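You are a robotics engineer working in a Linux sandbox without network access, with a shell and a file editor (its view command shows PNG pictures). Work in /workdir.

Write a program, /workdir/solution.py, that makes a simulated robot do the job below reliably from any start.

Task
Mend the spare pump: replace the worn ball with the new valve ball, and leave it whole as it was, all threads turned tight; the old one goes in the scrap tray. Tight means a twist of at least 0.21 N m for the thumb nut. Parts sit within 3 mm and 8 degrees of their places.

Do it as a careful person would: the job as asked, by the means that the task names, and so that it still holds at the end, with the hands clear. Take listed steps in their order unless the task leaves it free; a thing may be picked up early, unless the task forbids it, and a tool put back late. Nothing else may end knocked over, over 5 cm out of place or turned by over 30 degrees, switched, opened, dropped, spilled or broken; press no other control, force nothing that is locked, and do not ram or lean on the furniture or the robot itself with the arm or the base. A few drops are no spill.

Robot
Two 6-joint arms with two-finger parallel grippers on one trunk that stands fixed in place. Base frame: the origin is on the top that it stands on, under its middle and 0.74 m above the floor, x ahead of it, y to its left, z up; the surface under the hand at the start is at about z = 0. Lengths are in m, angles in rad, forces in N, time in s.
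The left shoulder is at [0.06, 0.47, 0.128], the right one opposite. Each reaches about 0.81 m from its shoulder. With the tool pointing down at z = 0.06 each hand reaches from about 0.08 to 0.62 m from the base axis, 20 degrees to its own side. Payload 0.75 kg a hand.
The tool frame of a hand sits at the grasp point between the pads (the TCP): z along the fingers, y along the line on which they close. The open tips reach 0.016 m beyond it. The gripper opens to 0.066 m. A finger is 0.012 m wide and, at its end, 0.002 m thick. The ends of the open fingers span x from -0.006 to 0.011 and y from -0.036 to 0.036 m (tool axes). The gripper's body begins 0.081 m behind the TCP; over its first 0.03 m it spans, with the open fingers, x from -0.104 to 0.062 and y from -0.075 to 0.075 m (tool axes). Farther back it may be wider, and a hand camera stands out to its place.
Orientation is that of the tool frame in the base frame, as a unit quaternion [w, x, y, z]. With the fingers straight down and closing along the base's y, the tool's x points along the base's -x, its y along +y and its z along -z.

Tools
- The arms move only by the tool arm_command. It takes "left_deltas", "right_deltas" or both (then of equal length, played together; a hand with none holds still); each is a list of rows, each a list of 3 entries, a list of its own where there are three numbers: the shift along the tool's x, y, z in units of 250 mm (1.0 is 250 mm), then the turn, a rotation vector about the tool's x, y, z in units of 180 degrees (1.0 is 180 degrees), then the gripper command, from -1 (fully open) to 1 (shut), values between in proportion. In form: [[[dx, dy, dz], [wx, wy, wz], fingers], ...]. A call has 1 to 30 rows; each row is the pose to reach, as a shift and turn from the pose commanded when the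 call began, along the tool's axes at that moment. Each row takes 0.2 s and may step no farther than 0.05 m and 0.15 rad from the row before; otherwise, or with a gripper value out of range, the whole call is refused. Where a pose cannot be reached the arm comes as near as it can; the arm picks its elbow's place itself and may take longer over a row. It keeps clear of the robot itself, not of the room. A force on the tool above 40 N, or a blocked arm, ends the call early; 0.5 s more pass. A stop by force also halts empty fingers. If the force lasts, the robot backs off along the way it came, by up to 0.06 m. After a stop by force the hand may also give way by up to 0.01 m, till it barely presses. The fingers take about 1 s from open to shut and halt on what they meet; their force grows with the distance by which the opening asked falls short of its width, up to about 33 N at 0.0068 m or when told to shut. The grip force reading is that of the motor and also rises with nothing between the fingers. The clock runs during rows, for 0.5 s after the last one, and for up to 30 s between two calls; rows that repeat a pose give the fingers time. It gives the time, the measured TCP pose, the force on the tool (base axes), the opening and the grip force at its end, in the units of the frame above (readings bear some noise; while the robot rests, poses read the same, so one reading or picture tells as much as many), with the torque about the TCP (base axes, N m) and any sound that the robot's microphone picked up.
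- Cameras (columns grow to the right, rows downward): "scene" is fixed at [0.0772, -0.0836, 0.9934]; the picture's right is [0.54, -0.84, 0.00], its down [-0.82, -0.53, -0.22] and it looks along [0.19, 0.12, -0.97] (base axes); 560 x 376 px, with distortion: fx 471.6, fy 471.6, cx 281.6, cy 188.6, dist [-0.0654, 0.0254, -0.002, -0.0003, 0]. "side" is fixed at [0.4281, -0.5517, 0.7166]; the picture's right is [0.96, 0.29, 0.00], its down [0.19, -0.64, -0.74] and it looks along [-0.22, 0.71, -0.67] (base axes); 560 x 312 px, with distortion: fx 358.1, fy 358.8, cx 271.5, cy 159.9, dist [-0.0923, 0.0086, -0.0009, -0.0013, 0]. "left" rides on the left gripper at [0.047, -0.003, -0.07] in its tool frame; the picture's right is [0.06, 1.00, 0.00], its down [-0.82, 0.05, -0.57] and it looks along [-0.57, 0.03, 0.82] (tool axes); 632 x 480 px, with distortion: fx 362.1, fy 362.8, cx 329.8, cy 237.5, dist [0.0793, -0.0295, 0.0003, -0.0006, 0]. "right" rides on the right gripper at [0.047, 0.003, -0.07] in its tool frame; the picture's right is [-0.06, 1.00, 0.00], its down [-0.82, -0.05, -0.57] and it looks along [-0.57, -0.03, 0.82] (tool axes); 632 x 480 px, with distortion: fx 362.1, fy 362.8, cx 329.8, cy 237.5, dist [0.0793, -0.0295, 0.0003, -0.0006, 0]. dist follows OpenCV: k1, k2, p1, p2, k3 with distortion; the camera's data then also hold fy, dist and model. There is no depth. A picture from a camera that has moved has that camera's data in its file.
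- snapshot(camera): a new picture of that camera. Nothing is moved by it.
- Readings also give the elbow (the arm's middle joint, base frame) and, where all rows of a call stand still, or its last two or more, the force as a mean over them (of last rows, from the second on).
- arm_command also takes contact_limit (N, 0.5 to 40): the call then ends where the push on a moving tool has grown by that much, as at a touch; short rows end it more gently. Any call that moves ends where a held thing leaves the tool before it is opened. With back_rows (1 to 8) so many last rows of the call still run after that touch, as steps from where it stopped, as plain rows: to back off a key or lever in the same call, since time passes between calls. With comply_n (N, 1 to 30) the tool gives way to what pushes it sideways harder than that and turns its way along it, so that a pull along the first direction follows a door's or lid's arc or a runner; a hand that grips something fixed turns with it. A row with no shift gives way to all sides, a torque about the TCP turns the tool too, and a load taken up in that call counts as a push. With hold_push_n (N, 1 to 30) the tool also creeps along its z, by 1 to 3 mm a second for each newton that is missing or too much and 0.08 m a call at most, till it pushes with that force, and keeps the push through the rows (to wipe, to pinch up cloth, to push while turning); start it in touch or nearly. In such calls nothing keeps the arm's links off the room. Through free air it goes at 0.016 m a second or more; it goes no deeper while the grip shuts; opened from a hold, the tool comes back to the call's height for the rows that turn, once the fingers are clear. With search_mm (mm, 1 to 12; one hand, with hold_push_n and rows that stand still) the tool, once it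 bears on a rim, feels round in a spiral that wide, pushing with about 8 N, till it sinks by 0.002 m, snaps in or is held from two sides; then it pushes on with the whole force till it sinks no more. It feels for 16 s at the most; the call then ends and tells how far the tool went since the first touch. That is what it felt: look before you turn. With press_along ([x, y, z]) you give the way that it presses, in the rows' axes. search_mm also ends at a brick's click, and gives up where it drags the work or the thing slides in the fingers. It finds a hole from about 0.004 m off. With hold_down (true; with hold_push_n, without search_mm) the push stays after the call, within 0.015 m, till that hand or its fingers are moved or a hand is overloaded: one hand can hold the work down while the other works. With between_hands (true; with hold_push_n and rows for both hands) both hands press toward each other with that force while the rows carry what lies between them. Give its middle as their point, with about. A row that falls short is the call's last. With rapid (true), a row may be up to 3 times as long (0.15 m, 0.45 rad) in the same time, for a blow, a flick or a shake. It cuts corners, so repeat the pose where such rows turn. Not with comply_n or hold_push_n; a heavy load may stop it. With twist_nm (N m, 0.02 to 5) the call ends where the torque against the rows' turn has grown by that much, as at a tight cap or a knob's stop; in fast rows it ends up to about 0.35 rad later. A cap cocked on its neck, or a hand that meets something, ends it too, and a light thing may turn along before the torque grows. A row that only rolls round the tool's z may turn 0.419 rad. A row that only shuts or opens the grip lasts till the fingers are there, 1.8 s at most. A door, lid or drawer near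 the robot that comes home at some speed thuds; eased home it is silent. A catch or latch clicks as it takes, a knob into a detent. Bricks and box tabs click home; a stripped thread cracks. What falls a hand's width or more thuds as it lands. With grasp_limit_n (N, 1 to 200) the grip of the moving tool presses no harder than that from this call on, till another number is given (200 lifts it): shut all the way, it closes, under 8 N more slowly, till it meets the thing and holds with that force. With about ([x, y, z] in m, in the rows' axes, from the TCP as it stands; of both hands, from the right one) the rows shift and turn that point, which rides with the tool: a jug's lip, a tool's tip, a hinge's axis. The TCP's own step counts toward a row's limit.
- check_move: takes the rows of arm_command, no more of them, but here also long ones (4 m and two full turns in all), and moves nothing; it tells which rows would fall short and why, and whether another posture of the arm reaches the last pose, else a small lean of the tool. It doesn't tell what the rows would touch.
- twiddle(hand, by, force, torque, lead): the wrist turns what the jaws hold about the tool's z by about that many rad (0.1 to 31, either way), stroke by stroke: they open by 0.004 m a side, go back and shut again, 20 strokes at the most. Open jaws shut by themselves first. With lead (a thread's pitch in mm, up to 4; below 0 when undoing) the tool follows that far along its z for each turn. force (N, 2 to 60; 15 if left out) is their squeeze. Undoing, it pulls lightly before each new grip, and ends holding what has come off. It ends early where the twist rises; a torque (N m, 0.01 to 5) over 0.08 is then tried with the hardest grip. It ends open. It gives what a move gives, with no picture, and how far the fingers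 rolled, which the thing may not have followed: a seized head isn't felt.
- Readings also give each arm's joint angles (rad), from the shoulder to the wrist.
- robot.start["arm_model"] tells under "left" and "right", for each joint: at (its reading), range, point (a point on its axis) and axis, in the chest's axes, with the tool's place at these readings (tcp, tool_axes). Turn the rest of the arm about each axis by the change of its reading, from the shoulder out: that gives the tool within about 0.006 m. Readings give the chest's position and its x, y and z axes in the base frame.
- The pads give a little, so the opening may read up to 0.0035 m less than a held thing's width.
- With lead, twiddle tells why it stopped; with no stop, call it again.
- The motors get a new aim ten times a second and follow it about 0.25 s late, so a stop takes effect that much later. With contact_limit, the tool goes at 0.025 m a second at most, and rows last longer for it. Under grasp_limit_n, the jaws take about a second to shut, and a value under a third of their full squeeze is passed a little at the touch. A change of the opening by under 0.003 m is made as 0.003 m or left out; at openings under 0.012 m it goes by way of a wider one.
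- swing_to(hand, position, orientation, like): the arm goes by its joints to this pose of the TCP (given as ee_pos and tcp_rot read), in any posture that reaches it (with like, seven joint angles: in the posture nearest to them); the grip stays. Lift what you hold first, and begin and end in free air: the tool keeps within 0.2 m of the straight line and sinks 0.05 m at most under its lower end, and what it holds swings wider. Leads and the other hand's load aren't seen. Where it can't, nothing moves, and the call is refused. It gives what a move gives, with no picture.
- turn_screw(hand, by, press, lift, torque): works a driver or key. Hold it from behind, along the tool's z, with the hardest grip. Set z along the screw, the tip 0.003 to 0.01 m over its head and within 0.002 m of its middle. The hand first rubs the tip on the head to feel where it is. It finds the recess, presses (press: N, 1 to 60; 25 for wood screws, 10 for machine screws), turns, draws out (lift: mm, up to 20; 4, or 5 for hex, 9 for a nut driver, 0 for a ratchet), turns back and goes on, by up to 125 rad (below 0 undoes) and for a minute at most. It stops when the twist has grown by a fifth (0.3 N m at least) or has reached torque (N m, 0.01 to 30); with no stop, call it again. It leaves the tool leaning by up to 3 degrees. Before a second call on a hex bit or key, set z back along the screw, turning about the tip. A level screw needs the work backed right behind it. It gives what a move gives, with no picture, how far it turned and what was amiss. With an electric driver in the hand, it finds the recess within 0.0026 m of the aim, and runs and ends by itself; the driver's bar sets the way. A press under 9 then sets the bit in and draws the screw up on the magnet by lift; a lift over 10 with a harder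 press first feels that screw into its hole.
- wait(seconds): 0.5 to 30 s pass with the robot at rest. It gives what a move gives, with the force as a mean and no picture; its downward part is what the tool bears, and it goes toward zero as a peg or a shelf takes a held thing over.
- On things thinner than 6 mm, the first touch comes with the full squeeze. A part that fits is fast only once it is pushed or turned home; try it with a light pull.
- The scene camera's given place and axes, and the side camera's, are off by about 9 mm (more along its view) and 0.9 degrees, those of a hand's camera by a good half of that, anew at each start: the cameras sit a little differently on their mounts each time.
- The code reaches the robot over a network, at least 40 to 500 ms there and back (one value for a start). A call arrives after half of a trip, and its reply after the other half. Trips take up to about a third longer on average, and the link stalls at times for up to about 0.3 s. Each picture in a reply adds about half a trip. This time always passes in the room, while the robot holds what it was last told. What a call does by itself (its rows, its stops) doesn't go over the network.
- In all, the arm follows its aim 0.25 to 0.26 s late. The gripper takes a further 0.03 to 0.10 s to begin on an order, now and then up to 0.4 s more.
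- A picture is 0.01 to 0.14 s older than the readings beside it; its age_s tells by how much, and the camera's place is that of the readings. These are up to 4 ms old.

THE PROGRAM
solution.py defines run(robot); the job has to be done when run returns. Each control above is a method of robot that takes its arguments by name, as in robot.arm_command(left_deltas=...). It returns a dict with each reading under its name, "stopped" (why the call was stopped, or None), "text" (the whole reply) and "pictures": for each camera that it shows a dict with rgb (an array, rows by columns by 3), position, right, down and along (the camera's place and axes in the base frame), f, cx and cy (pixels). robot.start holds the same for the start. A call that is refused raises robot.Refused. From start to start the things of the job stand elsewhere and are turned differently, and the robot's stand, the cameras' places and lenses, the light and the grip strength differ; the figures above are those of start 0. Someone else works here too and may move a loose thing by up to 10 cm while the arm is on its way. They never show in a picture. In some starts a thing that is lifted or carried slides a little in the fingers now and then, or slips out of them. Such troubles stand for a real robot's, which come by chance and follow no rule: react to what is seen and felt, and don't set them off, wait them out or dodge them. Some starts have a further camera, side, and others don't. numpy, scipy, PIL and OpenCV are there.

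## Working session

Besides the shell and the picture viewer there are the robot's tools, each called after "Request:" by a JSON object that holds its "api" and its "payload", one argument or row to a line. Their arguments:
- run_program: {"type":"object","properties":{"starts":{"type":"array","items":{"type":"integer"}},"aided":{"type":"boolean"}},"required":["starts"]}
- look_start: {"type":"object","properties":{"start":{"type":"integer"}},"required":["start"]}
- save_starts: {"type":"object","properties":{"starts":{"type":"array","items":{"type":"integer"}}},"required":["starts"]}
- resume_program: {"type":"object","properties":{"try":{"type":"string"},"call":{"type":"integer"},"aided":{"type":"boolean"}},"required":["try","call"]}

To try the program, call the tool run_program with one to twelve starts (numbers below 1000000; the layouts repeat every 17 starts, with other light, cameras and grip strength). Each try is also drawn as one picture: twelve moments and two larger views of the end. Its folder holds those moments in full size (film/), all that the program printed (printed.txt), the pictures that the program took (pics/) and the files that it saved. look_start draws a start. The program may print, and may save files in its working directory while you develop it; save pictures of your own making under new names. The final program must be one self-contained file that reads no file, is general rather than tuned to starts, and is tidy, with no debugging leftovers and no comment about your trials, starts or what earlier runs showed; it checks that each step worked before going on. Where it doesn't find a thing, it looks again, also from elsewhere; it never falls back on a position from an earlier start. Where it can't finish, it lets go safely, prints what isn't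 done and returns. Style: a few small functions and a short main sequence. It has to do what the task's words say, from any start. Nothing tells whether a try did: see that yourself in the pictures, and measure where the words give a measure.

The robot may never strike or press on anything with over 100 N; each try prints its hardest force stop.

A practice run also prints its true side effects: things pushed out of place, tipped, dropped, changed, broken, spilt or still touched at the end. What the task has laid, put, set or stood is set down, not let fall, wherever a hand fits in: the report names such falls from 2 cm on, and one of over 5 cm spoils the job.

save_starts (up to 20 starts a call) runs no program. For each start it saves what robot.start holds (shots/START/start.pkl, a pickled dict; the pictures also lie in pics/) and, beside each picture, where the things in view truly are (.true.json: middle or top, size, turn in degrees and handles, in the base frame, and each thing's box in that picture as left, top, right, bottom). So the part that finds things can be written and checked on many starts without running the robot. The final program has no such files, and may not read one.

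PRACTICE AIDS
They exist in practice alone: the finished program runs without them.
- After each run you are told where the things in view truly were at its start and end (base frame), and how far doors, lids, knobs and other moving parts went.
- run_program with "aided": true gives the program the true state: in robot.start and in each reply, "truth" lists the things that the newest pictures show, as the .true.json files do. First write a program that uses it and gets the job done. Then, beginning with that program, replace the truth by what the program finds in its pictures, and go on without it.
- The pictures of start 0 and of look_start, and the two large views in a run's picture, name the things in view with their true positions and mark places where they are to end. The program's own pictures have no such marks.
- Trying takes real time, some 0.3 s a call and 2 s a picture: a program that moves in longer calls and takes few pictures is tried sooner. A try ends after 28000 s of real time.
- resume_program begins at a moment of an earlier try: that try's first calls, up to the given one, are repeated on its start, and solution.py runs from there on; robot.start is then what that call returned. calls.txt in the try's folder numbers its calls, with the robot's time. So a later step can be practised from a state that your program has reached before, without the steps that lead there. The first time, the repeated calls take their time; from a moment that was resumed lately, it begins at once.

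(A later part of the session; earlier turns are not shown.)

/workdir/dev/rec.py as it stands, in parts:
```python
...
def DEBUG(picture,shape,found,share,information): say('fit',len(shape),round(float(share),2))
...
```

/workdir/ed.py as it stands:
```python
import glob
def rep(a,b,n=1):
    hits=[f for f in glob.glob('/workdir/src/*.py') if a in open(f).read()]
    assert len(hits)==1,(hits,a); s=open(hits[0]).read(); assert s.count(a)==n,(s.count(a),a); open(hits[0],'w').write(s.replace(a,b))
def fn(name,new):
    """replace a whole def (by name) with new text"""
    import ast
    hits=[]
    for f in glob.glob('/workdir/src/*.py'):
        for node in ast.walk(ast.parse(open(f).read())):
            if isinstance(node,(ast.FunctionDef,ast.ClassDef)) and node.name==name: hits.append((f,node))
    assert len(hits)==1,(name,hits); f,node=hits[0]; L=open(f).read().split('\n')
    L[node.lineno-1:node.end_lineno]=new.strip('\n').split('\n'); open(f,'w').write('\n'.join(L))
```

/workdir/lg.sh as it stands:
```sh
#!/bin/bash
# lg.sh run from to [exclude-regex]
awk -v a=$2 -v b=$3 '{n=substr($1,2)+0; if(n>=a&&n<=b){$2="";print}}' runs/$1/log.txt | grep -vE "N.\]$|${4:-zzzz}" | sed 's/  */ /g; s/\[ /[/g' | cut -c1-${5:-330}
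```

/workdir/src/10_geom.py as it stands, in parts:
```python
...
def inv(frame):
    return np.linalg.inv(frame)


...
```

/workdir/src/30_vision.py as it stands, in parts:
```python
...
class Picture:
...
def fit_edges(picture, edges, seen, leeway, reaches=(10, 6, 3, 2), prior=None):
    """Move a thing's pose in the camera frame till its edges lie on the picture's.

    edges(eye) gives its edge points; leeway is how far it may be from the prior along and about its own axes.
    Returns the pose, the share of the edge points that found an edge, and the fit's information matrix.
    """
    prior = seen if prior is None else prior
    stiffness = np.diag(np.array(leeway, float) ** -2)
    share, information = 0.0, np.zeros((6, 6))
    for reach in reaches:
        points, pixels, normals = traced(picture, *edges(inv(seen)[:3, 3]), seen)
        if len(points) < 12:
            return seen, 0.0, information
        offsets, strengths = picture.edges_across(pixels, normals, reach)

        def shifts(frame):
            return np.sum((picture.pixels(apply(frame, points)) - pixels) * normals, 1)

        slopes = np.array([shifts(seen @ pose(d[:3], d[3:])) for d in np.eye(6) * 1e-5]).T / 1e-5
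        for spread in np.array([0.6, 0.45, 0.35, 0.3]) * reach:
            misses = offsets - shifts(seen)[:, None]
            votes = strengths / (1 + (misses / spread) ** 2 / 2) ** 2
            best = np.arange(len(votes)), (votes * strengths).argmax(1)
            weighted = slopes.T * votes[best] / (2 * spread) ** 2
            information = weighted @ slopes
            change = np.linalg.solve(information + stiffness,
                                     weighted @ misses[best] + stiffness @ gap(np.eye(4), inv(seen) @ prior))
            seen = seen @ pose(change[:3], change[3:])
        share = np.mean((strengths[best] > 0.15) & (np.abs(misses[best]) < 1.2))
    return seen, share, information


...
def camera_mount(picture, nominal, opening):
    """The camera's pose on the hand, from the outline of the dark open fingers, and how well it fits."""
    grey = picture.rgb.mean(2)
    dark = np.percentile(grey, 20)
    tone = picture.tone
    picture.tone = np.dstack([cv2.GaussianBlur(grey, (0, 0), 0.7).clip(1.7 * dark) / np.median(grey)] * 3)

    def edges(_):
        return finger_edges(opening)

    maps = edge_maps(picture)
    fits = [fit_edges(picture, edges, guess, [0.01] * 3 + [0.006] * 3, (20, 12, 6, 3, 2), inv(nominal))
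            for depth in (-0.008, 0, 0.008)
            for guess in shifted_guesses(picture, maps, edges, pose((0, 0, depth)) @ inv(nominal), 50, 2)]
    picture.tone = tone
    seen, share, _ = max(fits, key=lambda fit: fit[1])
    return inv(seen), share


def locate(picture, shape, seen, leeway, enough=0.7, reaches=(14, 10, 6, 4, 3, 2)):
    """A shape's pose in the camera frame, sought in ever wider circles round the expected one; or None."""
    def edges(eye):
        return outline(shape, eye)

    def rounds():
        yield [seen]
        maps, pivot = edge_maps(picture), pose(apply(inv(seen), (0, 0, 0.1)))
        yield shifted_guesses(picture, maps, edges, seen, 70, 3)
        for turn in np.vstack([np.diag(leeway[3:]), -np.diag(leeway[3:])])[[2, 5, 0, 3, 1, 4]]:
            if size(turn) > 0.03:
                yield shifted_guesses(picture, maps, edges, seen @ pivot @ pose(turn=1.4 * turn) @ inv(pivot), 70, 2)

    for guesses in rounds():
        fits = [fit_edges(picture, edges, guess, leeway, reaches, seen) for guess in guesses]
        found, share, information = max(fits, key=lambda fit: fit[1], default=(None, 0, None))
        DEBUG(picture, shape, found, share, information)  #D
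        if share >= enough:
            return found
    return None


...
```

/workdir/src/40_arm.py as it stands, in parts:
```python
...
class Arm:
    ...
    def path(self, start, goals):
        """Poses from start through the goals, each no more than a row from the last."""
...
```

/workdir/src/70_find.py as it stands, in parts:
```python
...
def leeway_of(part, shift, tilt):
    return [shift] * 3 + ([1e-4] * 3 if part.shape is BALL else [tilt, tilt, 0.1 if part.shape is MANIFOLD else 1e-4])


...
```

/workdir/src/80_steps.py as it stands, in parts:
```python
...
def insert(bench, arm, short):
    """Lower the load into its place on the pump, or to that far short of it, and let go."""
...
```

```bash
cd /workdir && cat src/60_bench.py src/70_find.py
```

```text
# ---------------------------------------------------------------- what the robot knows of the bench

LEANS = np.radians([0, 12, -12, 24, -24, 36, -36])
PAD, DEAR = 9 * MM, 30


class Part:
    """A loose part: place is where it belongs on the pump, frame where it is, unless it is lost.

    It is gripped waist above its origin; lifted by entry from its place, it is clear of its neighbours.
    tilts are the angles at which it can come to rest.
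    """

    def __init__(self, name, shape, colour, y, z, waist, width, entry, tilts=(), weight=0.0):
        self.name, self.shape, self.colour, self.weight = name, shape, colour, weight
        self.waist, self.width, self.entry = waist * MM, width * MM, entry * MM
        self.shut, self.open = self.width - 10 * MM, self.width + 14 * MM
        self.place, self.tilts = pose((0, y, z)), np.radians(tilts)
        self.frame, self.fitted, self.lost = self.place, True, shape is BALL

    def solids(self):
        return placed(self.shape, self.frame)

    def bottom(self, frame):
        return min(apply(frame, solid.corners)[:, 2].min() for solid in self.shape)

    def yaws(self, frame):
        """The turns about the upright that leave the part at this pose looking the same."""
        return np.radians(np.arange(-180, 180, 15 if self.shape is not MANIFOLD and abs(frame[2, 2]) > 0.97 else 180))

    def grasps(self):
        """Tool poses that have the part between the pads and clear what it rests on, each with a cost."""
        waist, floor, points = apply(self.frame, UP * self.waist), self.bottom(self.frame), hand_points(self.open)
        for yaw, lean in itertools.product(self.yaws(self.frame), LEANS):
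            tool = backed(downward(waist, heading(self.frame) + yaw) @ pose(turn=(0, lean, 0)), PAD)
            tool = raised(tool, max(0, floor + 2.5 * MM - apply(tool, points)[:, 2].min()))
            if self.shape is BALL:
                yield tool, 6 * abs(lean)
            elif not (lean and self.fitted):
                yield tool, 30 * angle(-tool[:3, 2], self.frame[:3, 2])

    def placings(self, frame, hold):
        """Tool poses that stand the part, held like that, at a pose or as near to upright as can be, with costs."""
        floor = self.bottom(frame)
        for yaw, lean in itertools.product(self.yaws(frame), LEANS if self.shape is BALL else [0]):
            tool = frame @ pose(turn=UP * yaw) @ pose(turn=(0, lean, 0)) @ inv(hold)
            excess = unit(lean_of(tool)) * max(0, size(lean_of(tool)) - LEANS.max())
            tool = nudged(tool @ hold, np.r_[0, 0, 0, -excess]) @ inv(hold)
            cost = 6 * abs(lean) + 4 * abs(yaw) * (self.shape is CAGE or self.shape is MANIFOLD)
            yield raised(tool, floor - self.bottom(tool @ hold)), cost


class Bench:
    """The arms, the pump with its parts and the things round it."""

    def __init__(self, robot):
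        self.robot = robot
        self.arms = [Arm(robot, side) for side in ("left", "right")]
        self.nuts = [Part(name, NUT, "brass", y, DECK + PLATE, 17, 27, 15, (68, 90, 180))
                     for name, y in (("left nut", STUD_Y), ("right nut", -STUD_Y))]
        self.cages = [Part(name, CAGE, "white", y, DECK + COLLAR, 20, 34, 23, (90, 180))
                      for name, y in (("cage", -SEAT_Y), ("other cage", SEAT_Y))]
        self.manifold = Part("manifold", MANIFOLD, "slate", 0, DECK, 57, 30, 38, (95,), weight=5)
        self.worn_ball, self.new_ball = (Part(name, BALL, colour, -SEAT_Y, DECK + 20 * MM, 0, 22, 3)
                                         for name, colour in (("worn ball", "wood"), ("new ball", "green")))
        self.new_ball.fitted = False
        self.parts = [*self.nuts, *self.cages, self.manifold, self.worn_ball, self.new_ball]
        self.pump = self.tray = self.rest = self.leaflet = self.room = None
        self.scene_error = np.zeros(3)
        self.attempt, self.random = 0, np.random.default_rng(0)

    def assembly(self, but=None):
        """The pump as it stands now."""
        return sum((part.solids() for part in self.parts if part.fitted and not part.lost and part is not but),
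                   placed(BODY, self.pump))

    def obstacles(self, but=None):
        things = [(LEAFLET, self.leaflet), (TRAY, self.tray), (REST, self.rest)]
        things += [(part.shape, part.frame) for part in self.parts
                   if not (part.fitted or part.lost or part is but or self.holder(part))]
        return sum((placed(*thing) for thing in things if thing[1] is not None), ROBOT + self.assembly(but))

    def holder(self, part):
        return next((arm for arm in self.arms if arm.load is part), None)

    def make_way(self, arm=None):
        for other in self.arms:
            if other is not arm:
                other.go_home()

    def overview(self, camera="scene"):
        """A picture from a fixed camera, with the arms out of the way."""
        self.make_way()
        picture = Picture(self.robot.snapshot(camera=camera)["pictures"][camera])
        picture.frame = nudged(picture.frame, -self.scene_error * (camera == "scene"))
        return picture

    def stand_pump(self, frame):
        self.pump = pose(frame[:3, 3] * (1, 1, 0), UP * heading(frame))
        for part in self.parts:
            part.frame = self.pump @ part.place

    def sight(self, arm, picture, leeway=(0.008, 0.05)):
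        """Learn from the hand's picture of the pump where the tool truly is."""
        seen = locate(picture.without(arm.load.solids() if arm.load else []), placed(self.assembly(), inv(arm.tool)),
                      inv(arm.mount), np.repeat(leeway, 3), 0.66)
        if seen is None:
            raise Mishap(f"the {arm.side} hand's camera does not make out the pump")
        arm.tool = arm.tool @ inv(arm.mount @ seen)
        picture.frame = arm.tool @ arm.mount
        arm.mind_load()
        say('err', arm.side, g6(arm.error.ravel()))  #D

    def ways(self, part, options, arms):
        """For (tool pose, cost) options, the (cost, arm, tool pose) within reach; lack of room adds to the cost."""
        ways = [(cost, arm, tool) for tool, cost in options for arm in arms
                if arm.reaches(tool) and arm.reaches(backed(tool, 0.04))]
        if not ways:
            raise Mishap(f"no hand reaches the place for the {part.name}")
        points = np.array([apply(tool, hand_points(part.open)) for _, _, tool in ways])
        room = np.min([solid.distances(points) for solid in self.obstacles(part)], 0)
        extras = np.sum(np.exp(-room / (7 * MM)) + 10 * (room < MM), 1)
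        extras += min(self.attempt, 3) * self.random.random(len(ways))
        return [(cost + extra + arm.strain(backed(tool, part.entry + 0.03)), arm, tool)
                for (cost, arm, tool), extra in zip(ways, extras)]

    def prices(self, part, frame):
        """What it costs each arm to put a part at a pose, more than it costs the better one."""
        ways = self.ways(part, part.placings(frame, inv(downward(UP * (part.waist + PAD)))), self.arms)
        costs = {arm: min([way[0] for way in ways if way[1] is arm], default=np.inf) for arm in self.arms}
        return {arm: min(cost - min(costs.values()), DEAR) for arm, cost in costs.items()}

    def choose(self, part, options, prices):
        """The best arm and tool pose among the options; prices tells which arms may serve, and at what cost."""
        cost, arm, tool = min(self.ways(part, options, prices), key=lambda way: way[0] + prices[way[1]])
        say('plan', part.name, arm.side, round(cost, 1), np.degrees(arm.posture(tool)[3:]).round())  #D
        return arm, tool

    def favour(self, *arms):
        return {arm: 0 if arm in arms else DEAR for arm in self.arms}


# ---------------------------------------------------------------- finding things

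def views(bench):
    """Pictures of the table, from the fixed cameras and then from the hands."""
    for camera in ("scene", "side"):
        if camera in bench.robot.start["pictures"]:
            yield bench.overview(camera)
    for arm, y in itertools.product(bench.arms, (0.25, 0.1)):
        bench.make_way(arm)
        arm.travel(downward((0.19, y * arm.sign, 0.29)))
        yield arm.look()


def look_round(bench, finder, name):
    for picture in views(bench):
        frame = finder(picture)
        if frame is not None:
            return frame
    raise Mishap(f"the {name} is nowhere to be seen")


def take_stock(bench):
    """Note where the things round the pump are and how much room the bare table has; returns the picture."""
    picture = bench.overview()
    bench.leaflet = find_leaflet(picture)
    picture = picture.without(placed(LEAFLET, bench.leaflet) + bench.assembly(), 1)
    bench.tray = find_tray(picture)
    bench.rest = find_slab(picture, coloured(picture, "wood"), 0.02, 0.075, 0.01)
    ball = bench.new_ball
    if ball.lost and not bench.holder(ball):
        for place in patches(picture, ball.colour, BALL_RADIUS, 1.5, 10)[:1]:
            ball.frame, ball.lost = pose(place), False
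    tall = [solid for solid in bench.obstacles() if solid.corners[:, 2].min() < 0.08 < solid.corners[:, 2].max()]
    bench.room = np.min([bare_table(picture.without(bench.obstacles(), 0)), size(GRID - ball.frame[:3, 3]) - 0.045,
                         *(solid.distances(GRID + UP * 0.08) - 0.04 for solid in tall)], 0)
    return picture


def find(bench, ball):
    """Set up the cameras and find the pump, the things round it and the new ball."""
    bench.make_way()
    for arm in bench.arms:
        arm.calibrate()
    seen = look_round(bench, find_pump, "pump")
    bench.stand_pump(seen)
    arm = bench.arms[bench.attempt % 2]
    bench.make_way(arm)
    arm.travel(bench.pump @ downward((0, arm.sign * STUD_Y, CRUISE)))
    bench.sight(arm, arm.look(), (0.02, 0.06))
    bench.stand_pump(nudged(bench.pump, -arm.error_at(arm.read)[:3]))
    arm.error[0, :2] = 0
    bench.scene_error += gap(bench.pump, seen)[:3]
    take_stock(bench)
    if ball.lost:
        hover(bench, ball)


def leeway_of(part, shift, tilt):
    return [shift] * 3 + ([1e-4] * 3 if part.shape is BALL else [tilt, tilt, 0.1 if part.shape is MANIFOLD else 1e-4])


def measure(picture, part, frame, shift, tilt):
    """A part's pose from a picture, sought round the given one; or None."""
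    seen = locate(picture, part.shape, inv(picture.frame) @ frame, leeway_of(part, shift, tilt), 0.62)
    return None if seen is None else picture.frame @ seen


def traces(bench, picture, part):
    """Poses, on the table or on the pump's deck, at which a picture shows something of a part's colour and size."""
    for level in (0, DECK + PLATE / 2):
        if part.shape is MANIFOLD:
            frames = [find_slab(picture, coloured(picture, part.colour), 0.027, 0.128, level + PLATE)]
        else:
            frames = [pose(place * (1, 1, 0)) for place in patches(picture, part.colour, level + 0.018, 1.2, 20)[:8]]
        for frame in frames:
            if frame is not None and (not level or np.all(np.abs((inv(bench.pump) @ frame)[:2, 3]) < (0.04, 0.14))):
                yield raised(frame, level)


def resting_poses(part, spot):
    """The ways in which a part may lie at a spot."""
    middle = np.vstack([solid.corners for solid in part.shape]).mean(0)
    for tilt in (0, *part.tilts):
        step = 360 if abs(np.cos(tilt)) > 0.9 else 180 if part.shape is MANIFOLD else 30
        for yaw in np.radians(np.arange(0, 360, step)):
            frame = pose(turn=UP * yaw) @ pose(turn=(0, tilt, 0)) @ pose(-middle)
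            yield spot @ raised(frame, -part.bottom(frame))


def recognise(bench, picture, part):
    """The pose at which a picture shows a part, however it lies; or None."""
    twins = [other for other in bench.parts if other is not part and not other.lost and other.shape is not MANIFOLD]
    picture = picture.without(sum((twin.solids() for twin in twins), placed(LEAFLET, bench.leaflet)))
    maps, best = edge_maps(picture), (0.68, None)

    def edges(eye):
        return outline(part.shape, eye)

    for spot in traces(bench, picture, part):
        for frame in resting_poses(part, spot):
            for guess in shifted_guesses(picture, maps, edges, inv(picture.frame) @ frame, 24, 1):
                seen, share, _ = fit_edges(picture, edges, guess, leeway_of(part, 0.005, 0.08), (5, 3, 2, 2))
                DEBUG(picture, part.shape, seen, share, None)  #D
                shown = picture.clear(picture.pixels(apply(seen, edges(inv(seen)[:3, 3])[0]))).mean()
                best = max(best, (share * shown ** 0.3, picture.frame @ seen), key=lambda entry: entry[0])
    say('recognised', part.name, best[0])  #D
    return best[1]


def lookout(bench, place):
    """An arm and a tool pose from which its camera sees a place on the table, or None."""
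    obstacles = bench.obstacles()
    arms = sorted(bench.arms, key=lambda arm: size(arm.shoulder - place))
    for roll, arm in itertools.product((0, 0.8, -0.8, 1.6, -1.6, 2.4, -2.4), arms):
        tool = downward(place * (1, 1, 0) + UP * CRUISE, arm.bearing(place) + roll) @ pose((0.04, 0, 0))
        room = min(solid.distances(apply(tool, hand_points(WIDE))).min() for solid in obstacles)
        if arm.reaches(tool) and room > 0.03:
            return arm, tool
    return None


def whereabouts(bench, part):
    """Poses at which a part may be: the last known one, then whatever a search in widening circles turns up."""
    last = part.frame[:3, 3] * (1, 1, 0)
    if not part.lost:
        yield part.frame
    hints = [frame[:3, 3] for frame in traces(bench, take_stock(bench).without(bench.obstacles(), 0), part)]
    sweep = GRID[24:120:26, 20::25].reshape(-1, 3)
    hints, sweep = (sorted(places, key=lambda place: size(place - last)) for places in (hints, sweep))
    for arm, tool in filter(None, (lookout(bench, place) for place in (*hints[:2], last, *sweep))):
        bench.make_way(arm)
        arm.opening = WIDE
        arm.travel(tool)
        frame = recognise(bench, arm.look(), part)
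        cmp('found', bench, part, frame)  #D
        if frame is not None:
            yield frame


def spot(bench, arm, part, tolerance):
    """Look at a part and note where it is; returns the picture if that is about where it was thought to be."""
    picture = arm.look()
    if part.fitted:
        bench.sight(arm, picture)
    standing = part.frame[2, 2] > 0.99 and part.frame[2, 3] < 0.03
    leeway = (0.003, 0.015) if part.fitted else (0.01, 0.025 if standing else 0.12)
    expected, frame = part.frame, measure(picture, part, part.frame, *leeway)
    cmp('spot', bench, part, frame)  #D
    if frame is None:
        part.fitted, part.lost = False, True
        return None
    part.frame, part.lost = frame, False
    return picture if size(gap(expected, frame)[:3]) < tolerance else None


def hover(bench, part, prices=None):
    """Find a part and bring an open hand over it; returns the arm, its grasp in the part's frame and a picture."""
    for frame in whereabouts(bench, part):
        part.frame = frame
        for _ in range(3):
            arm, tool = bench.choose(part, part.grasps(), prices or bench.favour())
            grasp = inv(part.frame) @ tool
            bench.make_way(arm)
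            arm.opening = part.open
            arm.travel(backed(tool, 0.06))
            picture = spot(bench, arm, part, 0.015)
            if picture:
                return arm, grasp, picture
            if part.lost:
                break
    raise Trouble(f"the {part.name} is nowhere to be seen")


def check_hold(arm):
    """See how the load sits in the fingers, and mark it as lost if that does not show; returns the picture."""
    part, picture = arm.load, arm.look()
    between = copy.copy(picture)
    between.blind = picture.blind * (part.shape is MANIFOLD)
    for swing in (0, 0.3, -0.3, 0.7, -0.7):
        guess = arm.tool @ pose(UP * PAD, (0, swing, 0)) @ pose(-UP * PAD) @ arm.hold
        frame = measure(between, part, guess, 0.003, 0.06)
        part.lost = frame is None
        if not part.lost:
            say('hold', g6(gap(arm.hold, inv(arm.tool) @ frame)), (inv(arm.tool) @ frame)[:3, 2:].T.ravel())  #D
            part.frame, arm.hold = frame, inv(arm.tool) @ frame
            break
    if part.shape is BALL:
        arm.hold[:3, :3] = downward(UP)[:3, :3]
    return picture


def single_out(bench, ball):
    """Look down into both cages and note which of them holds the ball that is not green."""
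    redness = []
    for cage in reversed(bench.cages):
        picture = hover(bench, cage)[2]
        inside = picture.mask(cage.solids()[1:2]) & picture.mask(placed(BALL, raised(cage.frame, 12 * MM)))
        redness.append(np.median(picture.hue[inside > 0, 0]))
    say('redness', redness)  #D
    if not abs(redness[0] - redness[1]) > 0.25:
        raise Mishap("the worn ball cannot be told from the sound one")
    if redness[0] > redness[1]:
        for part in (*bench.cages, ball, bench.new_ball):
            part.place[1, 3] *= -1
    for part in (*bench.cages, ball):
        part.frame, part.fitted, part.lost = bench.pump @ part.place, True, False


def red_round(picture, frame, margin):
    """Whether what shows within so many pixels of a ball at this pose is the tray's red."""
    ball = placed(BALL, frame)
    picture = picture.without(ball)
    ring = (picture.mask(ball, margin) > 0) & (picture.blind == 0)
    say('red', ring.sum(), coloured(picture, "red")[ring].mean())  #D
    return ring.any() and coloured(picture, "red")[ring].mean() > 0.7
```

```bash
cd /workdir && cat src/80_steps.py dev/m1.py dev/rec.py
```

```text
# ---------------------------------------------------------------- handling parts

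def reach_for(bench, part, prices):
    """Bring the open fingers round a part, looking at it on the way; returns the arm."""
    for _ in range(4):
        arm, grasp, _ = hover(bench, part, prices)
        arm.move(backed(part.frame @ grasp, 0.035))
        if spot(bench, arm, part, 0.008):
            arm.settle(backed(part.frame @ grasp, 0.02), 2 * MM, 5 * MM, 6)
            arm.settle(backed(part.frame @ grasp, 0.008), 2 * MM, 5 * MM, 2)
            arm.settle(part.frame @ grasp, MM, 1.5 * MM, 7)
            if (part.fitted or spot(bench, arm, part, 0.005)) and size(arm.miss(part.frame @ grasp)[:3]) < 5 * MM:
                return arm
        arm.move(backed(arm.tool, 0.06))
    raise Mishap(f"the hand does not get to the {part.name}")


def lift_off(arm, part):
    """Grip a part and draw it clear of the pump; False where it is held fast."""
    arm.grip(part.shut, grasp_limit_n=200)
    st(arm, 'grip')  #D
    if not arm.holding():
        raise Mishap(f"the fingers missed the {part.name}")
    arm.load, arm.hold, part.fitted = part, inv(arm.tool) @ part.frame, False
    if part.frame[2, 3] > DECK / 2 and not arm.lift(part.place[2, 3] + part.entry + 2 * MM - part.frame[2, 3]):
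        arm.unload().fitted = True
    return not part.fitted


def pick_up(bench, part, prices):
    """Get a part into a hand, unless it is in one, and see how it is held; returns the arm."""
    if not bench.holder(part) and not lift_off(reach_for(bench, part, prices), part):
        raise Mishap(f"the {part.name} is stuck")
    check_hold(bench.holder(part))
    return bench.holder(part)


def let_go(arm):
    """Open the fingers round the load and draw back."""
    part = arm.unload()
    arm.nudge(UP * 2.5 * MM)
    arm.grip(part.open)
    st(arm, 'open')  #D
    arm.move(backed(arm.tool, 0.06))


def carry(bench, arm, frame, height):
    """Take the load to a height above a pose; returns the pose as turned to suit the hand."""
    tool = bench.choose(arm.load, arm.load.placings(frame, arm.hold), {arm: 0})[1]
    bench.make_way(arm)
    arm.travel(raised(tool, height))
    return tool @ arm.hold


def set_down(arm, frame):
    """Put the load down by touch at a pose just below it."""
    part, tool = arm.load, frame @ inv(arm.hold)
    arm.settle(raised(tool, 0.012), 3 * MM, 5 * MM, 3)
    if not arm.lower(raised(tool, -0.025)):
        raise Mishap(f"nothing bears the {part.name}")
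    let_go(arm)
    part.frame = pose((*part.frame[:2, 3], part.bottom(frame) - part.bottom(np.eye(4))), UP * heading(part.frame))


def free_place(bench, part, arms=None, helpers=()):
    """The arm and the pose on the bare table that suit a part best; any helpers have to reach it too."""
    arms = arms or [arm for arm, price in bench.prices(part, bench.pump @ part.place).items() if price < 3]
    room, manifold, best = bench.room, bench.manifold, []
    if manifold.fitted and part is not manifold:
        kept = free_place(bench, manifold)[1]
        room = np.minimum(room, MANIFOLD[0].at(kept).distances(GRID))
    for yaw in np.radians(np.arange(-90, 91, 15)) if part is manifold else [0]:
        end = np.int32(np.round(np.array([np.cos(yaw), -np.sin(yaw)]) * 21 * (part is manifold)))
        line = cv2.line(np.zeros((43, 43), np.uint8), (21 - end).tolist(), (21 + end).tolist(), 1)
        spare = cv2.erode(room, line) - (0.055 if part is manifold else 0.045)
        for arm in arms:
            spans = np.array([size(GRID[..., :2] - each.shoulder[:2]) for each in (arm, *helpers)])
            score = (np.minimum(3 * spare, 0.2 * spare).clip(max=0.006)
                     - 0.07 * size(GRID - bench.pump[:3, 3] - (0, arm.sign * 0.2, 0))
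                     - (np.abs(spans - 0.38) - 0.12).clip(0).max(0) * (0.3 if helpers else 1)
                     - 0.004 * abs(yaw) - 0.1 * size(arm.shoulder - apply(bench.pump, part.place[:3, 3])))
            best.append((score.max(), arm, pose(GRID.reshape(-1, 3)[score.argmax()], UP * yaw)))
            best[-1] += (spare.ravel()[score.argmax()],)  #D
    say('free', part.name, [(e[1].side, e[2][:2, 3], round(np.degrees(heading(e[2]))), round(e[3], 3)) for e in [max(best, key=lambda entry: entry[0])]])  #D
    arm, frame = max(best, key=lambda entry: entry[0])[1:3]
    return arm, raised(frame, -part.bottom(frame))


def park(bench, arm, helpers=()):
    """Stand the load on a free place on the table."""
    part = arm.load
    frame = carry(bench, arm, free_place(bench, part, [arm], helpers)[1], 0.035)
    check_hold(arm)
    set_down(arm, frame)
    if part.lost or not spot(bench, arm, part, 0.03):
        raise Mishap(f"the {part.name} does not stand where it was put")
    take_stock(bench)


def fetch(bench, part, frame):
    """Get a part straight into a hand that can put it at a pose; returns the arm."""
    prices = bench.prices(part, frame)
    for _ in range(3):
        arm = pick_up(bench, part, prices)
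        if prices[arm] < DEAR and not part.lost and angle(arm.hold[:3, 2], -UP) < 0.27:
            return arm
        park(bench, arm, bench.arms if prices[arm] >= DEAR else ())
    raise Mishap(f"no hand gets a good grip on the {part.name}")


def take_off(bench, part):
    """Take a part off the pump and stand it on the table."""
    if part.shape is NUT and part.fitted:
        unscrew(bench, part)
    park(bench, pick_up(bench, part, bench.favour(free_place(bench, part)[0])))


def scrap(bench, ball):
    """Lay a ball in the scrap tray."""
    for _ in range(4):
        if not (ball.fitted or bench.holder(ball)) and red_round(hover(bench, ball)[2], ball.frame, 11):
            return
        bench.tray = look_round(bench, find_tray, "scrap tray")
        target = raised(bench.tray, 4 * MM + BALL_RADIUS)
        arm = fetch(bench, ball, target)
        frame = carry(bench, arm, target, 0.045)
        if red_round(check_hold(arm).without(ball.solids()), frame, 40):
            set_down(arm, frame)
    raise Mishap(f"the {ball.name} is not in the scrap tray")


def insert(bench, arm, short):
    """Lower the load into its place on the pump, or to that far short of it, and let go."""
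    part = arm.load
    frame = carry(bench, arm, bench.pump @ part.place, part.entry + 0.028)
    for height, leeway in ((part.entry + 0.015, (0.004, 0.03)), (part.entry + 0.006, (0.002, 0.01)),
                           (short - 0.008, (0.002, 0.01))):
        bench.sight(arm, check_hold(arm), leeway)
        cmp('held', bench, part, arm.tool @ arm.hold)  #D
        if part.lost or angle(arm.hold[:3, 2], -UP) > 0.3:
            raise Mishap(f"the {part.name} has shifted in the fingers")
        goal = raised(frame, height) @ inv(arm.hold)
        if height > part.entry:
            arm.nudge(arm.miss(goal) * (1, 1, 0, 1, 1, 1))
        arm.lower(goal)
    for feel in (False, True, True, None):
        if (arm.tool @ arm.hold)[2, 3] < frame[2, 3] + short + 2.8 * MM:
            return let_go(arm)
        if feel:
            arm.send(np.zeros((5, 6)), hold_push_n=5, search_mm=4)
        check_hold(arm)
        cmp('stuck', bench, part, arm.tool @ arm.hold)  #D
    raise Mishap(f"the {part.name} does not go into its place")


def inspect(bench, part, short):
    """See that a part sits in its place, or no more than that far short of it."""
    hover(bench, part, bench.favour(min(bench.arms, key=lambda arm: size(gap(arm.tool, part.frame)[:3]))))
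    off = gap(bench.pump @ part.place, part.frame)
    part.fitted = bool(part.fitted and size(off[:2]) < 2.2 * MM and off[2] < short + 3.5 * MM
                       and angle(part.frame[:3, 2], UP) < 0.06)
    if not part.fitted:
        raise Mishap(f"the {part.name} does not sit in its place")


def put_on(bench, part, short=0.0):
    """Bring a part to its place on the pump, or that far short of it."""
    if not part.fitted:
        insert(bench, fetch(bench, part, bench.pump @ part.place), short)
        part.frame, part.fitted, part.lost = raised(bench.pump @ part.place, short), True, False
    inspect(bench, part, short)


# ---------------------------------------------------------------- the nuts

def stroke(arm, nut, way, squeeze, **options):
    """Turn a nut by the wrist's whole range: off (way 1) or on (way -1)."""
    arm.grip(nut.width + 10 * MM)
    miss = apply(nut.frame, UP * (nut.waist + PAD)) - arm.tool[:3, 3]
    st(arm, 'loose ' + str((miss * 1000).round(1)))  #D
    if size(miss * (1, 1, 0.5)) > MM:
        arm.nudge(miss / 2)
    arm.roll_to(-way * ROLL)
    if arm.stopped:
        raise Mishap(f"the hand cannot turn round the {nut.name}")
    arm.grip(nut.shut, grasp_limit_n=squeeze)
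    arm.roll_to(way * ROLL, way * PITCH * UP, **options)
    st(arm, 'stroke')  #D
    height = nut.frame[2, 3] + (arm.posture(arm.read)[5] + way * ROLL) / (2 * np.pi) * PITCH
    nut.frame[2, 3] = np.clip(height, nut.place[2, 3], nut.place[2, 3] + THREAD)


def unscrew(bench, nut):
    """Turn a nut till it lifts off its stud."""
    arm = reach_for(bench, nut, bench.favour(bench.arms[bench.nuts.index(nut)]))
    for _ in range(12):
        stroke(arm, nut, 1, 200)
        if nut.frame[2, 3] - nut.place[2, 3] > THREAD - 0.6 * MM and lift_off(arm, nut):
            return
    raise Mishap(f"the {nut.name} does not come off")


def tighten(arm, nut):
    """Turn a nut on in small steps with the hardest grip; True once the twist is well above what counts as tight."""
    arm.grip(nut.width + 10 * MM)
    arm.roll_to(0.5)
    arm.grip(nut.shut, grasp_limit_n=200)
    twists = [0.0]
    for _ in range(20):
        arm.roll_to(arm.posture(arm.aim)[5] - 0.03)
        twists.append(arm.torque[2])
        if np.mean(twists[-2:]) > 1.7 * TIGHT or len(twists) > 8 and max(twists) < TIGHT / 2:
            break
    say('tight', np.array(twists))  #D
    return np.convolve(twists, (0.5, 0.5)).max() > 1.35 * TIGHT


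def screw_on(bench, nut):
    """Set a nut on its stud, run it down with a light grip and turn it tight."""
    put_on(bench, nut, THREAD)
    arm = reach_for(bench, nut, bench.favour(bench.arms[bench.nuts.index(nut)]))
    for _ in range(11):
        stroke(arm, nut, -1, 10 + 5 * bench.attempt, twist_nm=0.1)
        if arm.stopped and tighten(arm, nut):
            break
    else:
        raise Mishap(f"the {nut.name} does not get tight")
    arm.grip(nut.open)
    arm.move(backed(arm.tool, 0.06))
    inspect(bench, nut, THREAD)
    if nut.frame[2, 3] > nut.place[2, 3] + 0.55 * THREAD:
        take_off(bench, nut)
        raise Mishap(f"the {nut.name} jammed before it was home")


# ---------------------------------------------------------------- the job

def withdraw(bench):
    """Open the fingers that hold no load and take the arms out of the way."""
    for arm in bench.arms:
        if not arm.load and arm.holding():
            arm.grip(min(WIDE, arm.width + 12 * MM))
    bench.make_way()


def persist(bench, step, part):
    """Do a step, starting it afresh after a mishap."""
    for attempt in range(8):
        bench.attempt = attempt
        try:
            if attempt:
                withdraw(bench)
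            return step(bench, part)
        except Mishap as mishap:
            print(f"Mishap: {mishap}.")
            say('MISHAP', mishap)  #D
    raise Trouble("a step failed again and again")


def clear_hands(bench):
    """Put down whatever is still held and withdraw."""
    for arm in bench.arms:
        with contextlib.suppress(Trouble, bench.robot.Refused):
            if arm.load:
                park(bench, arm)
    with contextlib.suppress(Trouble, bench.robot.Refused):
        withdraw(bench)


def run(robot):
    bench = Bench(robot)
    cage = bench.cages[0]
    steps = [(find, bench.new_ball), *((take_off, nut) for nut in bench.nuts), (take_off, bench.manifold),
             (single_out, bench.worn_ball), (take_off, cage), (scrap, bench.worn_ball),
             (put_on, bench.new_ball), (put_on, cage), (put_on, bench.manifold),
             *((screw_on, nut) for nut in bench.nuts)]
    try:
        while steps:
            persist(bench, *steps[0])
            steps.pop(0)
        print("The pump is mended.")
    except (Trouble, robot.Refused) as trouble:
        undone = "; ".join(f"{step.__name__.replace('_', ' ')} the {part.name}" for step, part in steps)
        print(f"Stopped: {trouble}. Not done: {undone}.")
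    clear_hands(bench)


import pickle, os, time, traceback, zlib
np.set_printoptions(precision=4, suppress=True, linewidth=200)
def v(x,n=1): return ','.join(f'{a:.{n}f}' for a in x)
def g6(d): return f"{v(d[:3]*1000)} {v(np.degrees(d[3:]))}"
class Rec:
    def __init__(s, robot, replay=None, upto=0):
        s.robot=robot; s.Refused=getattr(robot,'Refused',KeyError); s.n=0; s.t=0; s.old=[]; s.upto=upto
        if replay:
            f=open(replay,'rb')
            while True:
                try: s.old.append(pickle.load(f))
                except EOFError: break
        s.start=s.old[0] if s.old else robot.start
        s.f=open('rec.pkl' if robot else os.devnull,'wb'); pickle.dump(s.start,s.f); s.truth=s.start.get('truth')
    def __getattr__(s,name):
        def call(**kw):
            s.n+=1
            if s.n<=s.upto:
                n0,kw0,r=s.old[s.n]
                assert n0==name,(s.n,n0,name)
            else:
                try: r=getattr(s.robot,name)(**kw)
                except s.Refused as e:
                    s.n-=1; print('REFUSED',name,e); raise
            pickle.dump((name,kw,r),s.f); s.f.flush()
            s.t=r.get('time',s.t)
            if 'truth' in r: s.truth=r['truth']
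            if name!='snapshot':
                extra=[l for l in r['text'].split('\n') if not l.startswith(('left_','right_','chest','time','left joints','right joints','truth'))]
                if extra and s.n>s.upto*bool(s.robot): say(name,extra)
            return r
        return call
def say(*a):
    print(f'#{REC.n} {REC.t}',*a,file=LOGF,flush=True)
_run=run
def run(robot):
    global REC,LOGF
    LOGF=open('log.txt','w') if robot else None
    REC=Rec(robot,*REPLAY); t=time.time()
    try: _run(REC)
    except Exception: say(traceback.format_exc()); print(traceback.format_exc().split("\n")[-2])
    print('wall',round(time.time()-t),'cpu',round(time.process_time()), time.strftime('%X'))

def DEBUG(picture,shape,found,share,information): say('fit',len(shape),round(float(share),2))
def st(a,tag=''): say(tag,a.side[0],f'z{a.tool[2,3]*1000:.1f}','lag',v(gap(a.aim,a.read)[:3]*1000,0),'f',v(a.force,0),'tq',a.torque[2],'w',round(a.width*1000,1))
def tr(*names): say([(t['name'],t['centre'],t['yaw'],t['tilt']) for t in REC.truth or [] if 'centre' in t and any(n in t['name'] for n in names)])
def cmp(tag,bench,part,frame):
    if frame is None: return say(tag,part.name,'NOT SEEN')
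    rel=inv(bench.pump)@frame; txt=f"{(rel[:3,3]*1000).round(1)} tilt {np.degrees(rel[:2,2]).round(1)} yaw {np.degrees(heading(rel)):.1f}"
    if REC.truth:
        c=[t for t in REC.start['truth'] if t['name']=='manifold'][0]['centre']; c=np.array([c[0],c[1],0])
        T=[(np.array(t['centre'])-c,t['tilt']) for t in REC.truth if 'centre' in t and part.name.split()[-1]==t['name'].split()[-1]]
        if T: t=min(T,key=lambda t:size(t[0]-rel[:3,3])); txt+=f" true {(t[0]*1000).round()} {t[1]}"
    say(tag,part.name,txt)
```

View /workdir/view/a.jpg

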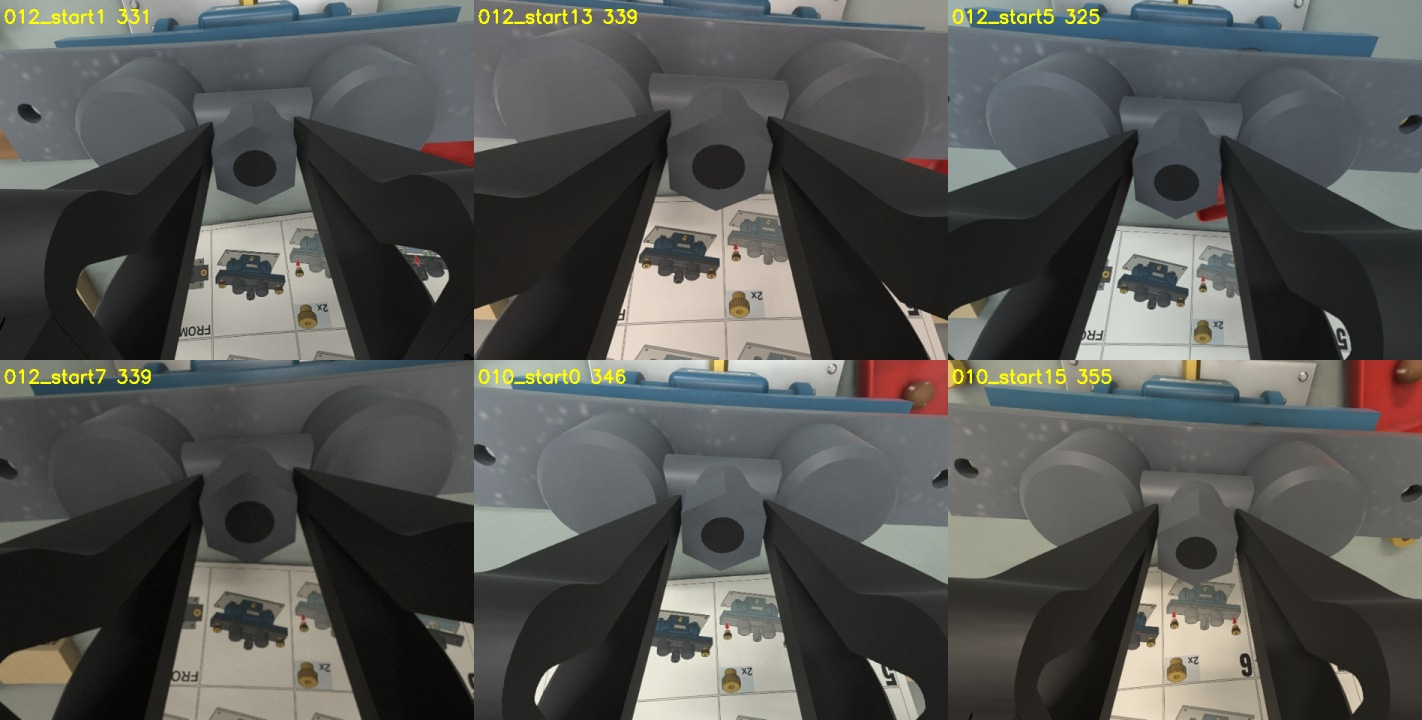

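```bash
cd /workdir && cat t10.py t13.py rp.py mock.py; ls runs; ls runs/012_start1 | head -20
```

```text
from dv import *
ims=[]
for a in sys.argv[1:]:
    r,ns=a.split(':'); R=load(r)
    for n in map(int,ns.split(',')):
        d=list(R[n][2]['pictures'].values())[0]
        im=np.asarray(d['rgb'])[...,::-1].copy(); cv2.putText(im,r+' '+str(n),(5,30),0,.8,(0,255,255),2); ims.append(im)
mont(ims,4 if len(ims)>6 else 3 if len(ims)>4 else 2,'a',.6 if len(ims)>6 else .75 if len(ims)>4 else 1)
from rp import *
fits=[]
for a in sys.argv[1:]:
    run,ns=a.split(':'); S=replay(run,f'runs/{run}/solution.py')
    for nk in ns.split(','):
        n,k=map(int,nk.split('/')); fits.append(max([f for f in S.fits if f[0]==n and len(f[2])==k],key=lambda f:f[4]))
show(fits,3,.8)
"""rp.py run [from-call] : replay a run offline with solution.py; collects fits"""
import sys,pickle,numpy as np,importlib.util,os,io,contextlib
from dv import load,draw,mont,cv2
def replay(run,src='solution.py',quiet=True):
    spec=importlib.util.spec_from_file_location('S',src); S=importlib.util.module_from_spec(spec); spec.loader.exec_module(S)
    S.REPLAY=(f'/workdir/runs/{run}/rec.pkl',10**6); S.fits=[]
    S.DEBUG=lambda p,sh,f,s,i: S.fits.append((S.REC.n,p,sh,f,s))
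    with contextlib.redirect_stdout(io.StringIO()) as out: S.run(None)
    S.out=out.getvalue(); return S
def show(fits,cols=3,scale=1,crop=None):
    ims=[]
    for n,p,sh,f,s in fits:
        im=draw(p,[(sh,f)] if f is not None else [],scale,True)
        if crop: im=im[int(crop[1]*scale):int(crop[3]*scale),int(crop[0]*scale):int(crop[2]*scale)].copy()
        cv2.putText(im,f'{n} {s:.2f}',(5,25),0,.8,(0,255,255),2); ims.append(im)
    mont(ims,cols)
import sys,pickle,numpy as np
import solution as S
from dv import load,snaps
class Fake:
    Refused=KeyError
    def __init__(s,run):
        R=load(run); s.start=dict(R[0]); s.P={c:snaps(R,c)[0][1] for c in ('scene','left','right')}; s.r={k:v for k,v in s.start.items() if k not in('pictures','truth')}; s.r['text']=''
        s.T={h:S.pose(s.r[h+'_ee_pos'],S.Rotation.from_quat(np.roll(s.r[h+'_tcp_rot'],-1)).as_rotvec()) for h in('left','right')}
    def rep(s,h):
        s.r[h+'_ee_pos']=s.T[h][:3,3]; s.r[h+'_tcp_rot']=np.roll(S.Rotation.from_matrix(s.T[h][:3,:3]).as_quat(),1); return dict(s.r)
    def snapshot(s,camera): return dict(pictures={camera:s.P[camera]})
    def swing_to(s,hand,position,orientation,like):
        s.T[hand]=S.pose(position,S.Rotation.from_quat(np.roll(orientation,-1)).as_rotvec()); return s.rep(hand)
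    def arm_command(s,left_deltas=None,right_deltas=None,**kw):
        h='left' if left_deltas else 'right'; rows=left_deltas or right_deltas; d,w,g=rows[-1]; assert len(rows)<=30 and -1<=g<=1
        s.r['time']=round(s.r['time']+.7+.2*len(rows),1); s.r['stopped']='twist' if 'twist_nm' in kw else None; s.r[h+'_ft_torque']=[0,0,.4]
        s.T[h]=s.T[h]@S.pose(np.array(d)*.25,np.array(w)*np.pi); o=(1-g)*.033; s.r[h+'_gripper_width']=o+(.007 if o<.03 else 0); return s.rep(h)
loc=S.locate
S.locate=lambda p,sh,seen,*a: loc(p,sh,seen,*a) if p.rgb.shape[1]!=632 else seen
def lower(s,goal):
    s.move(S.raised(goal,.025*(goal[2,3]<.07))); return True
S.Arm.lower=lower
def single_out(b,ball):
    for part in (*b.cages,ball): part.frame,part.fitted,part.lost=b.pump@part.place,True,False
S.single_out=single_out
S.red_round=lambda *a: True
tg=S.tighten
def tighten(arm,nut): nut.frame[2,3]=nut.place[2,3]; return tg(arm,nut)
S.tighten=tighten
S.pickle=type('P',(),dict(dump=staticmethod(lambda *a:0)))
import os; os.chdir('/tmp')
for n in sys.argv[1:]:
    print(n,end=' '); S.run(Fake(n if 'start' in n else f'007_start{n}')); sys.stdout.flush(); os.system("grep -E 'plan (new|worn|manif)|free|MISH' log.txt | cut -d' ' -f3- | awk '!s[$0]++' | sed 's/plan //; s/np.float..//g; s/array//; s/  */ /g' | tr '\n' ';'; grep -A30 Traceback log.txt; echo")
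002_start0
003_start0
006_start0
007_start1
007_start10
007_start11
007_start12
007_start13
007_start14
007_start15
007_start4
007_start5
007_start7
007_start8
007_start9
008_start4
008_start5
008_start8
008_start9
009_start0
009_start13
009_start15
009_start5
010_start0
010_start13
010_start15
010_start5
011_start0
011_start13
011_start15
011_start5
012_start1
012_start13
012_start5
012_start7
calls.txt
film
film.png
log.txt
pics
printed.txt
rec.pkl
solution.py
```

```bash
cd /workdir && cat > /tmp/e.py <<'E'
import sys; sys.path.insert(0,'/workdir')
from ed import *
rep('''    for guesses in rounds():
        fits = [fit_edges(picture, edges, guess, leeway, reaches, seen) for guess in guesses]
        found, share, information = max(fits, key=lambda fit: fit[1], default=(None, 0, None))
        DEBUG(picture, shape, found, share, information)  #D
        if share >= enough:
            return found
    return None
''','''    best = None, 0.0
    for guesses in rounds():
        fits = [fit_edges(picture, edges, guess, leeway, reaches, seen) for guess in guesses]
        best = max([best, *fits], key=lambda fit: fit[1])
        DEBUG(picture, shape, *best, None)  #D
        if best[1] >= enough:
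            break
    return best[0] if best[1] >= 0.56 else None
''')
rep('''    Returns the pose, the share of the edge points that found an edge, and the fit's information matrix.
''','''    Returns the pose and the share of the edge points that found an edge.
''')
rep("    share, information = 0.0, np.zeros((6, 6))\n","    share = 0.0\n")
rep("            return seen, 0.0, information\n","            return seen, 0.0\n")
rep('''            information = weighted @ slopes
            change = np.linalg.solve(information + stiffness,''','''            change = np.linalg.solve(weighted @ slopes + stiffness,''')
rep("    return seen, share, information\n","    return seen, share\n")
rep("    seen, share, _ = max(fits,","    seen, share = max(fits,")
rep("seen, share, _ = fit_edges(","seen, share = fit_edges(")
rep("inv(arm.mount), np.repeat(leeway, 3), 0.66)","inv(arm.mount), np.repeat(leeway, 3))")
rep("leeway_of(part, shift, tilt), 0.62)","leeway_of(part, shift, tilt))")
E
python3 /tmp/e.py; grep -n "held manifold" runs/012*/log.txt | cut -c1-150; ./lg.sh 012_start1 328 372 'fit|lower' 200
```

```text
runs/012_start1/log.txt:393:#331 411.1 held manifold [ -3.    1.  148.2] tilt [0.1 0.5] yaw -1.0 true [ -3.   3. 181.] 1
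runs/012_start1/log.txt:398:#333 412.2 held manifold [  0.9   0.3 139.7] tilt [0.1 0.6] yaw 0.0 true [  1.   3. 173.] 1
runs/012_start1/log.txt:404:#336 414.1 held manifold [  0.1  -0.6 127.2] tilt [0.6 0.7] yaw -0.0 true [  1.   2. 161.] 1
runs/012_start13/log.txt:400:#339 400.8 held manifold [ -1.6   1.8 152.4] tilt [ 1.  -0.6] yaw 0.7 true [ -1.   0. 185.] 1
runs/012_start13/log.txt:407:#343 403.2 held manifold [ -0.9  -0.6 136.6] tilt [ 0.4 -0.7] yaw 0.3 true [  0.  -2. 170.] 1
runs/012_start13/log.txt:412:#345 404.2 held manifold [ -1.1  -0.4 131.3] tilt [ 0.4 -0.7] yaw 0.3 true [  0.  -2. 165.] 1
runs/012_start5/log.txt:389:#325 433.6 held manifold [  0.3   2.8 151.8] tilt [-0.  -1.7] yaw -0.3 true [  1.   1. 184.] 2
runs/012_start5/log.txt:394:#327 434.9 held manifold [  0.1  -0.6 142.9] tilt [-0.1 -1.1] yaw 0.1 true [  1.  -2. 175.] 1
runs/012_start5/log.txt:400:#330 437.1 held manifold [ -0.7  -0.2 132.3] tilt [ 0.5 -0.6] yaw 0.1 true [  1.  -1. 165.] 1
runs/012_start7/log.txt:405:#339 535.0 held manifold [  0.6   0.8 143.9] tilt [0.4 1.1] yaw -0.1 true [  1.   2. 179.] 1
runs/012_start7/log.txt:410:#341 537.1 held manifold [  0.1   0.6 130.7] tilt [0.5 1.6] yaw 0.1 true [  1.   2. 165.] 2
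runs/012_start7/log.txt:415:#343 538.9 held manifold [ -1.8  -0.4 126.2] tilt [0.5 0.6] yaw 0.4 true [ -1.   0. 162.] 1
#328 grip r z65.0 lag 1,0,-1 f 1,-1,6 tq -0.05 w 29.3
#329 hold -0.4,-1.0,0.1 0.0,0.1,0.0 [0.0016 -0.002 -1. -0.001 0. 0.0654]
#329 plan manifold right 6.4 [-0. 0. -63.]
#331 hold 0.1,0.1,0.1 -0.1,0.1,0.0 [0.0007 -0.004 -1. -0.0009 0.0002 0.0655]
#331 err right -3.6,2.0,-1.5 -1.9,-0.3,-2.9
#331 held manifold [-3. 1. 148.2] tilt [0.1 0.5] yaw -1.0 true [-3. 3. 181.] 1
#333 hold -0.0,0.0,0.0 -0.0,0.0,0.0 [0.0006 -0.0042 -1. -0.0009 0.0002 0.0655]
#333 err right -3.7,1.9,-1.3 -2.1,-0.3,-2.8
#333 held manifold [0.9 0.3 139.7] tilt [0.1 0.6] yaw 0.0 true [1. 3. 173.] 1
#336 hold -0.0,-0.0,-0.0 0.0,-0.0,0.0 [0.0008 -0.0041 -1. -0.0009 0.0002 0.0655]
#336 err right -3.6,2.3,-1.1 -2.1,-0.3,-2.7
#336 held manifold [0.1 -0.6 127.2] tilt [0.6 0.7] yaw -0.0 true [1. 2. 161.] 1
#356 open r z154.1 lag 1,-1,-12 f -1,-4,-2 tq 0.03 w 44.2
#357 plan manifold right 6.4 [-0. -0. -63.]
#359 err right -2.7,3.1,-1.3 -2.4,0.3,-3.0
#359 spot manifold [0.1 0. 88. ] tilt [-0.1 0. ] yaw -0.0 true [1. 1. 122.] 0
#359 plan left nut left 3.2 [-0. -0. -0.]
#362 spot left nut [-70.3 240. 2. ] tilt [-0.7 0.1] yaw -165.0 true [-67. 245. 12.] 0
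#364 spot left nut [-70.3 240.4 1.6] tilt [-0.9 -0.2] yaw -165.0 true [-67. 245. 12.] 0
#364 settle -0.2,-0.5,-16.7 0.1,-0.5,0.0 l z64.3 lag 0,1,1 f 1,0,2 tq -0.02 w 41.6
#365 settle -0.1,-0.5,-3.2 0.3,-0.1,-0.2 l z50.8 lag 0,1,1 f 1,-1,2 tq 0.0 w 41.6
#365 settle -0.0,-0.5,-15.2 0.3,-0.1,-0.2 l z50.8 lag 0,1,1 f 1,-1,2 tq 0.0 w 41.6
#366 settle -0.0,0.1,-2.3 0.1,-0.1,-0.2 l z37.9 lag 0,1,0 f 0,-1,1 tq -0.01 w 41.6
#366 settle 0.0,0.1,-10.3 0.1,-0.1,-0.2 l z37.9 lag 0,1,0 f 0,-1,1 tq -0.01 w 41.6
#367 settle 0.0,0.1,-2.0 0.1,-0.1,0.3 l z29.6 lag 0,1,0 f 1,-1,2 tq 0.03 w 41.6
#368 settle -0.2,0.4,-0.5 0.1,-0.1,0.3 l z28.1 lag 0,0,1 f 0,0,2 tq 0.0 w 41.6
#369 spot left nut [-69.8 241.1 0.2] tilt [-0.9 -0.6] yaw -165.0 true [-67. 245. 12.] 0
#370 grip l z27.5 lag 0,1,-0 f -1,1,9 tq -0.04 w 26.4
#371 hold 0.1,-0.9,0.1 0.1,0.1,-0.0 [-0.0082 -0.0125 -0.9999 0.0005 0.0002 0.0273]
#371 plan left nut left 6.7 [-1. 1. -14.]
```

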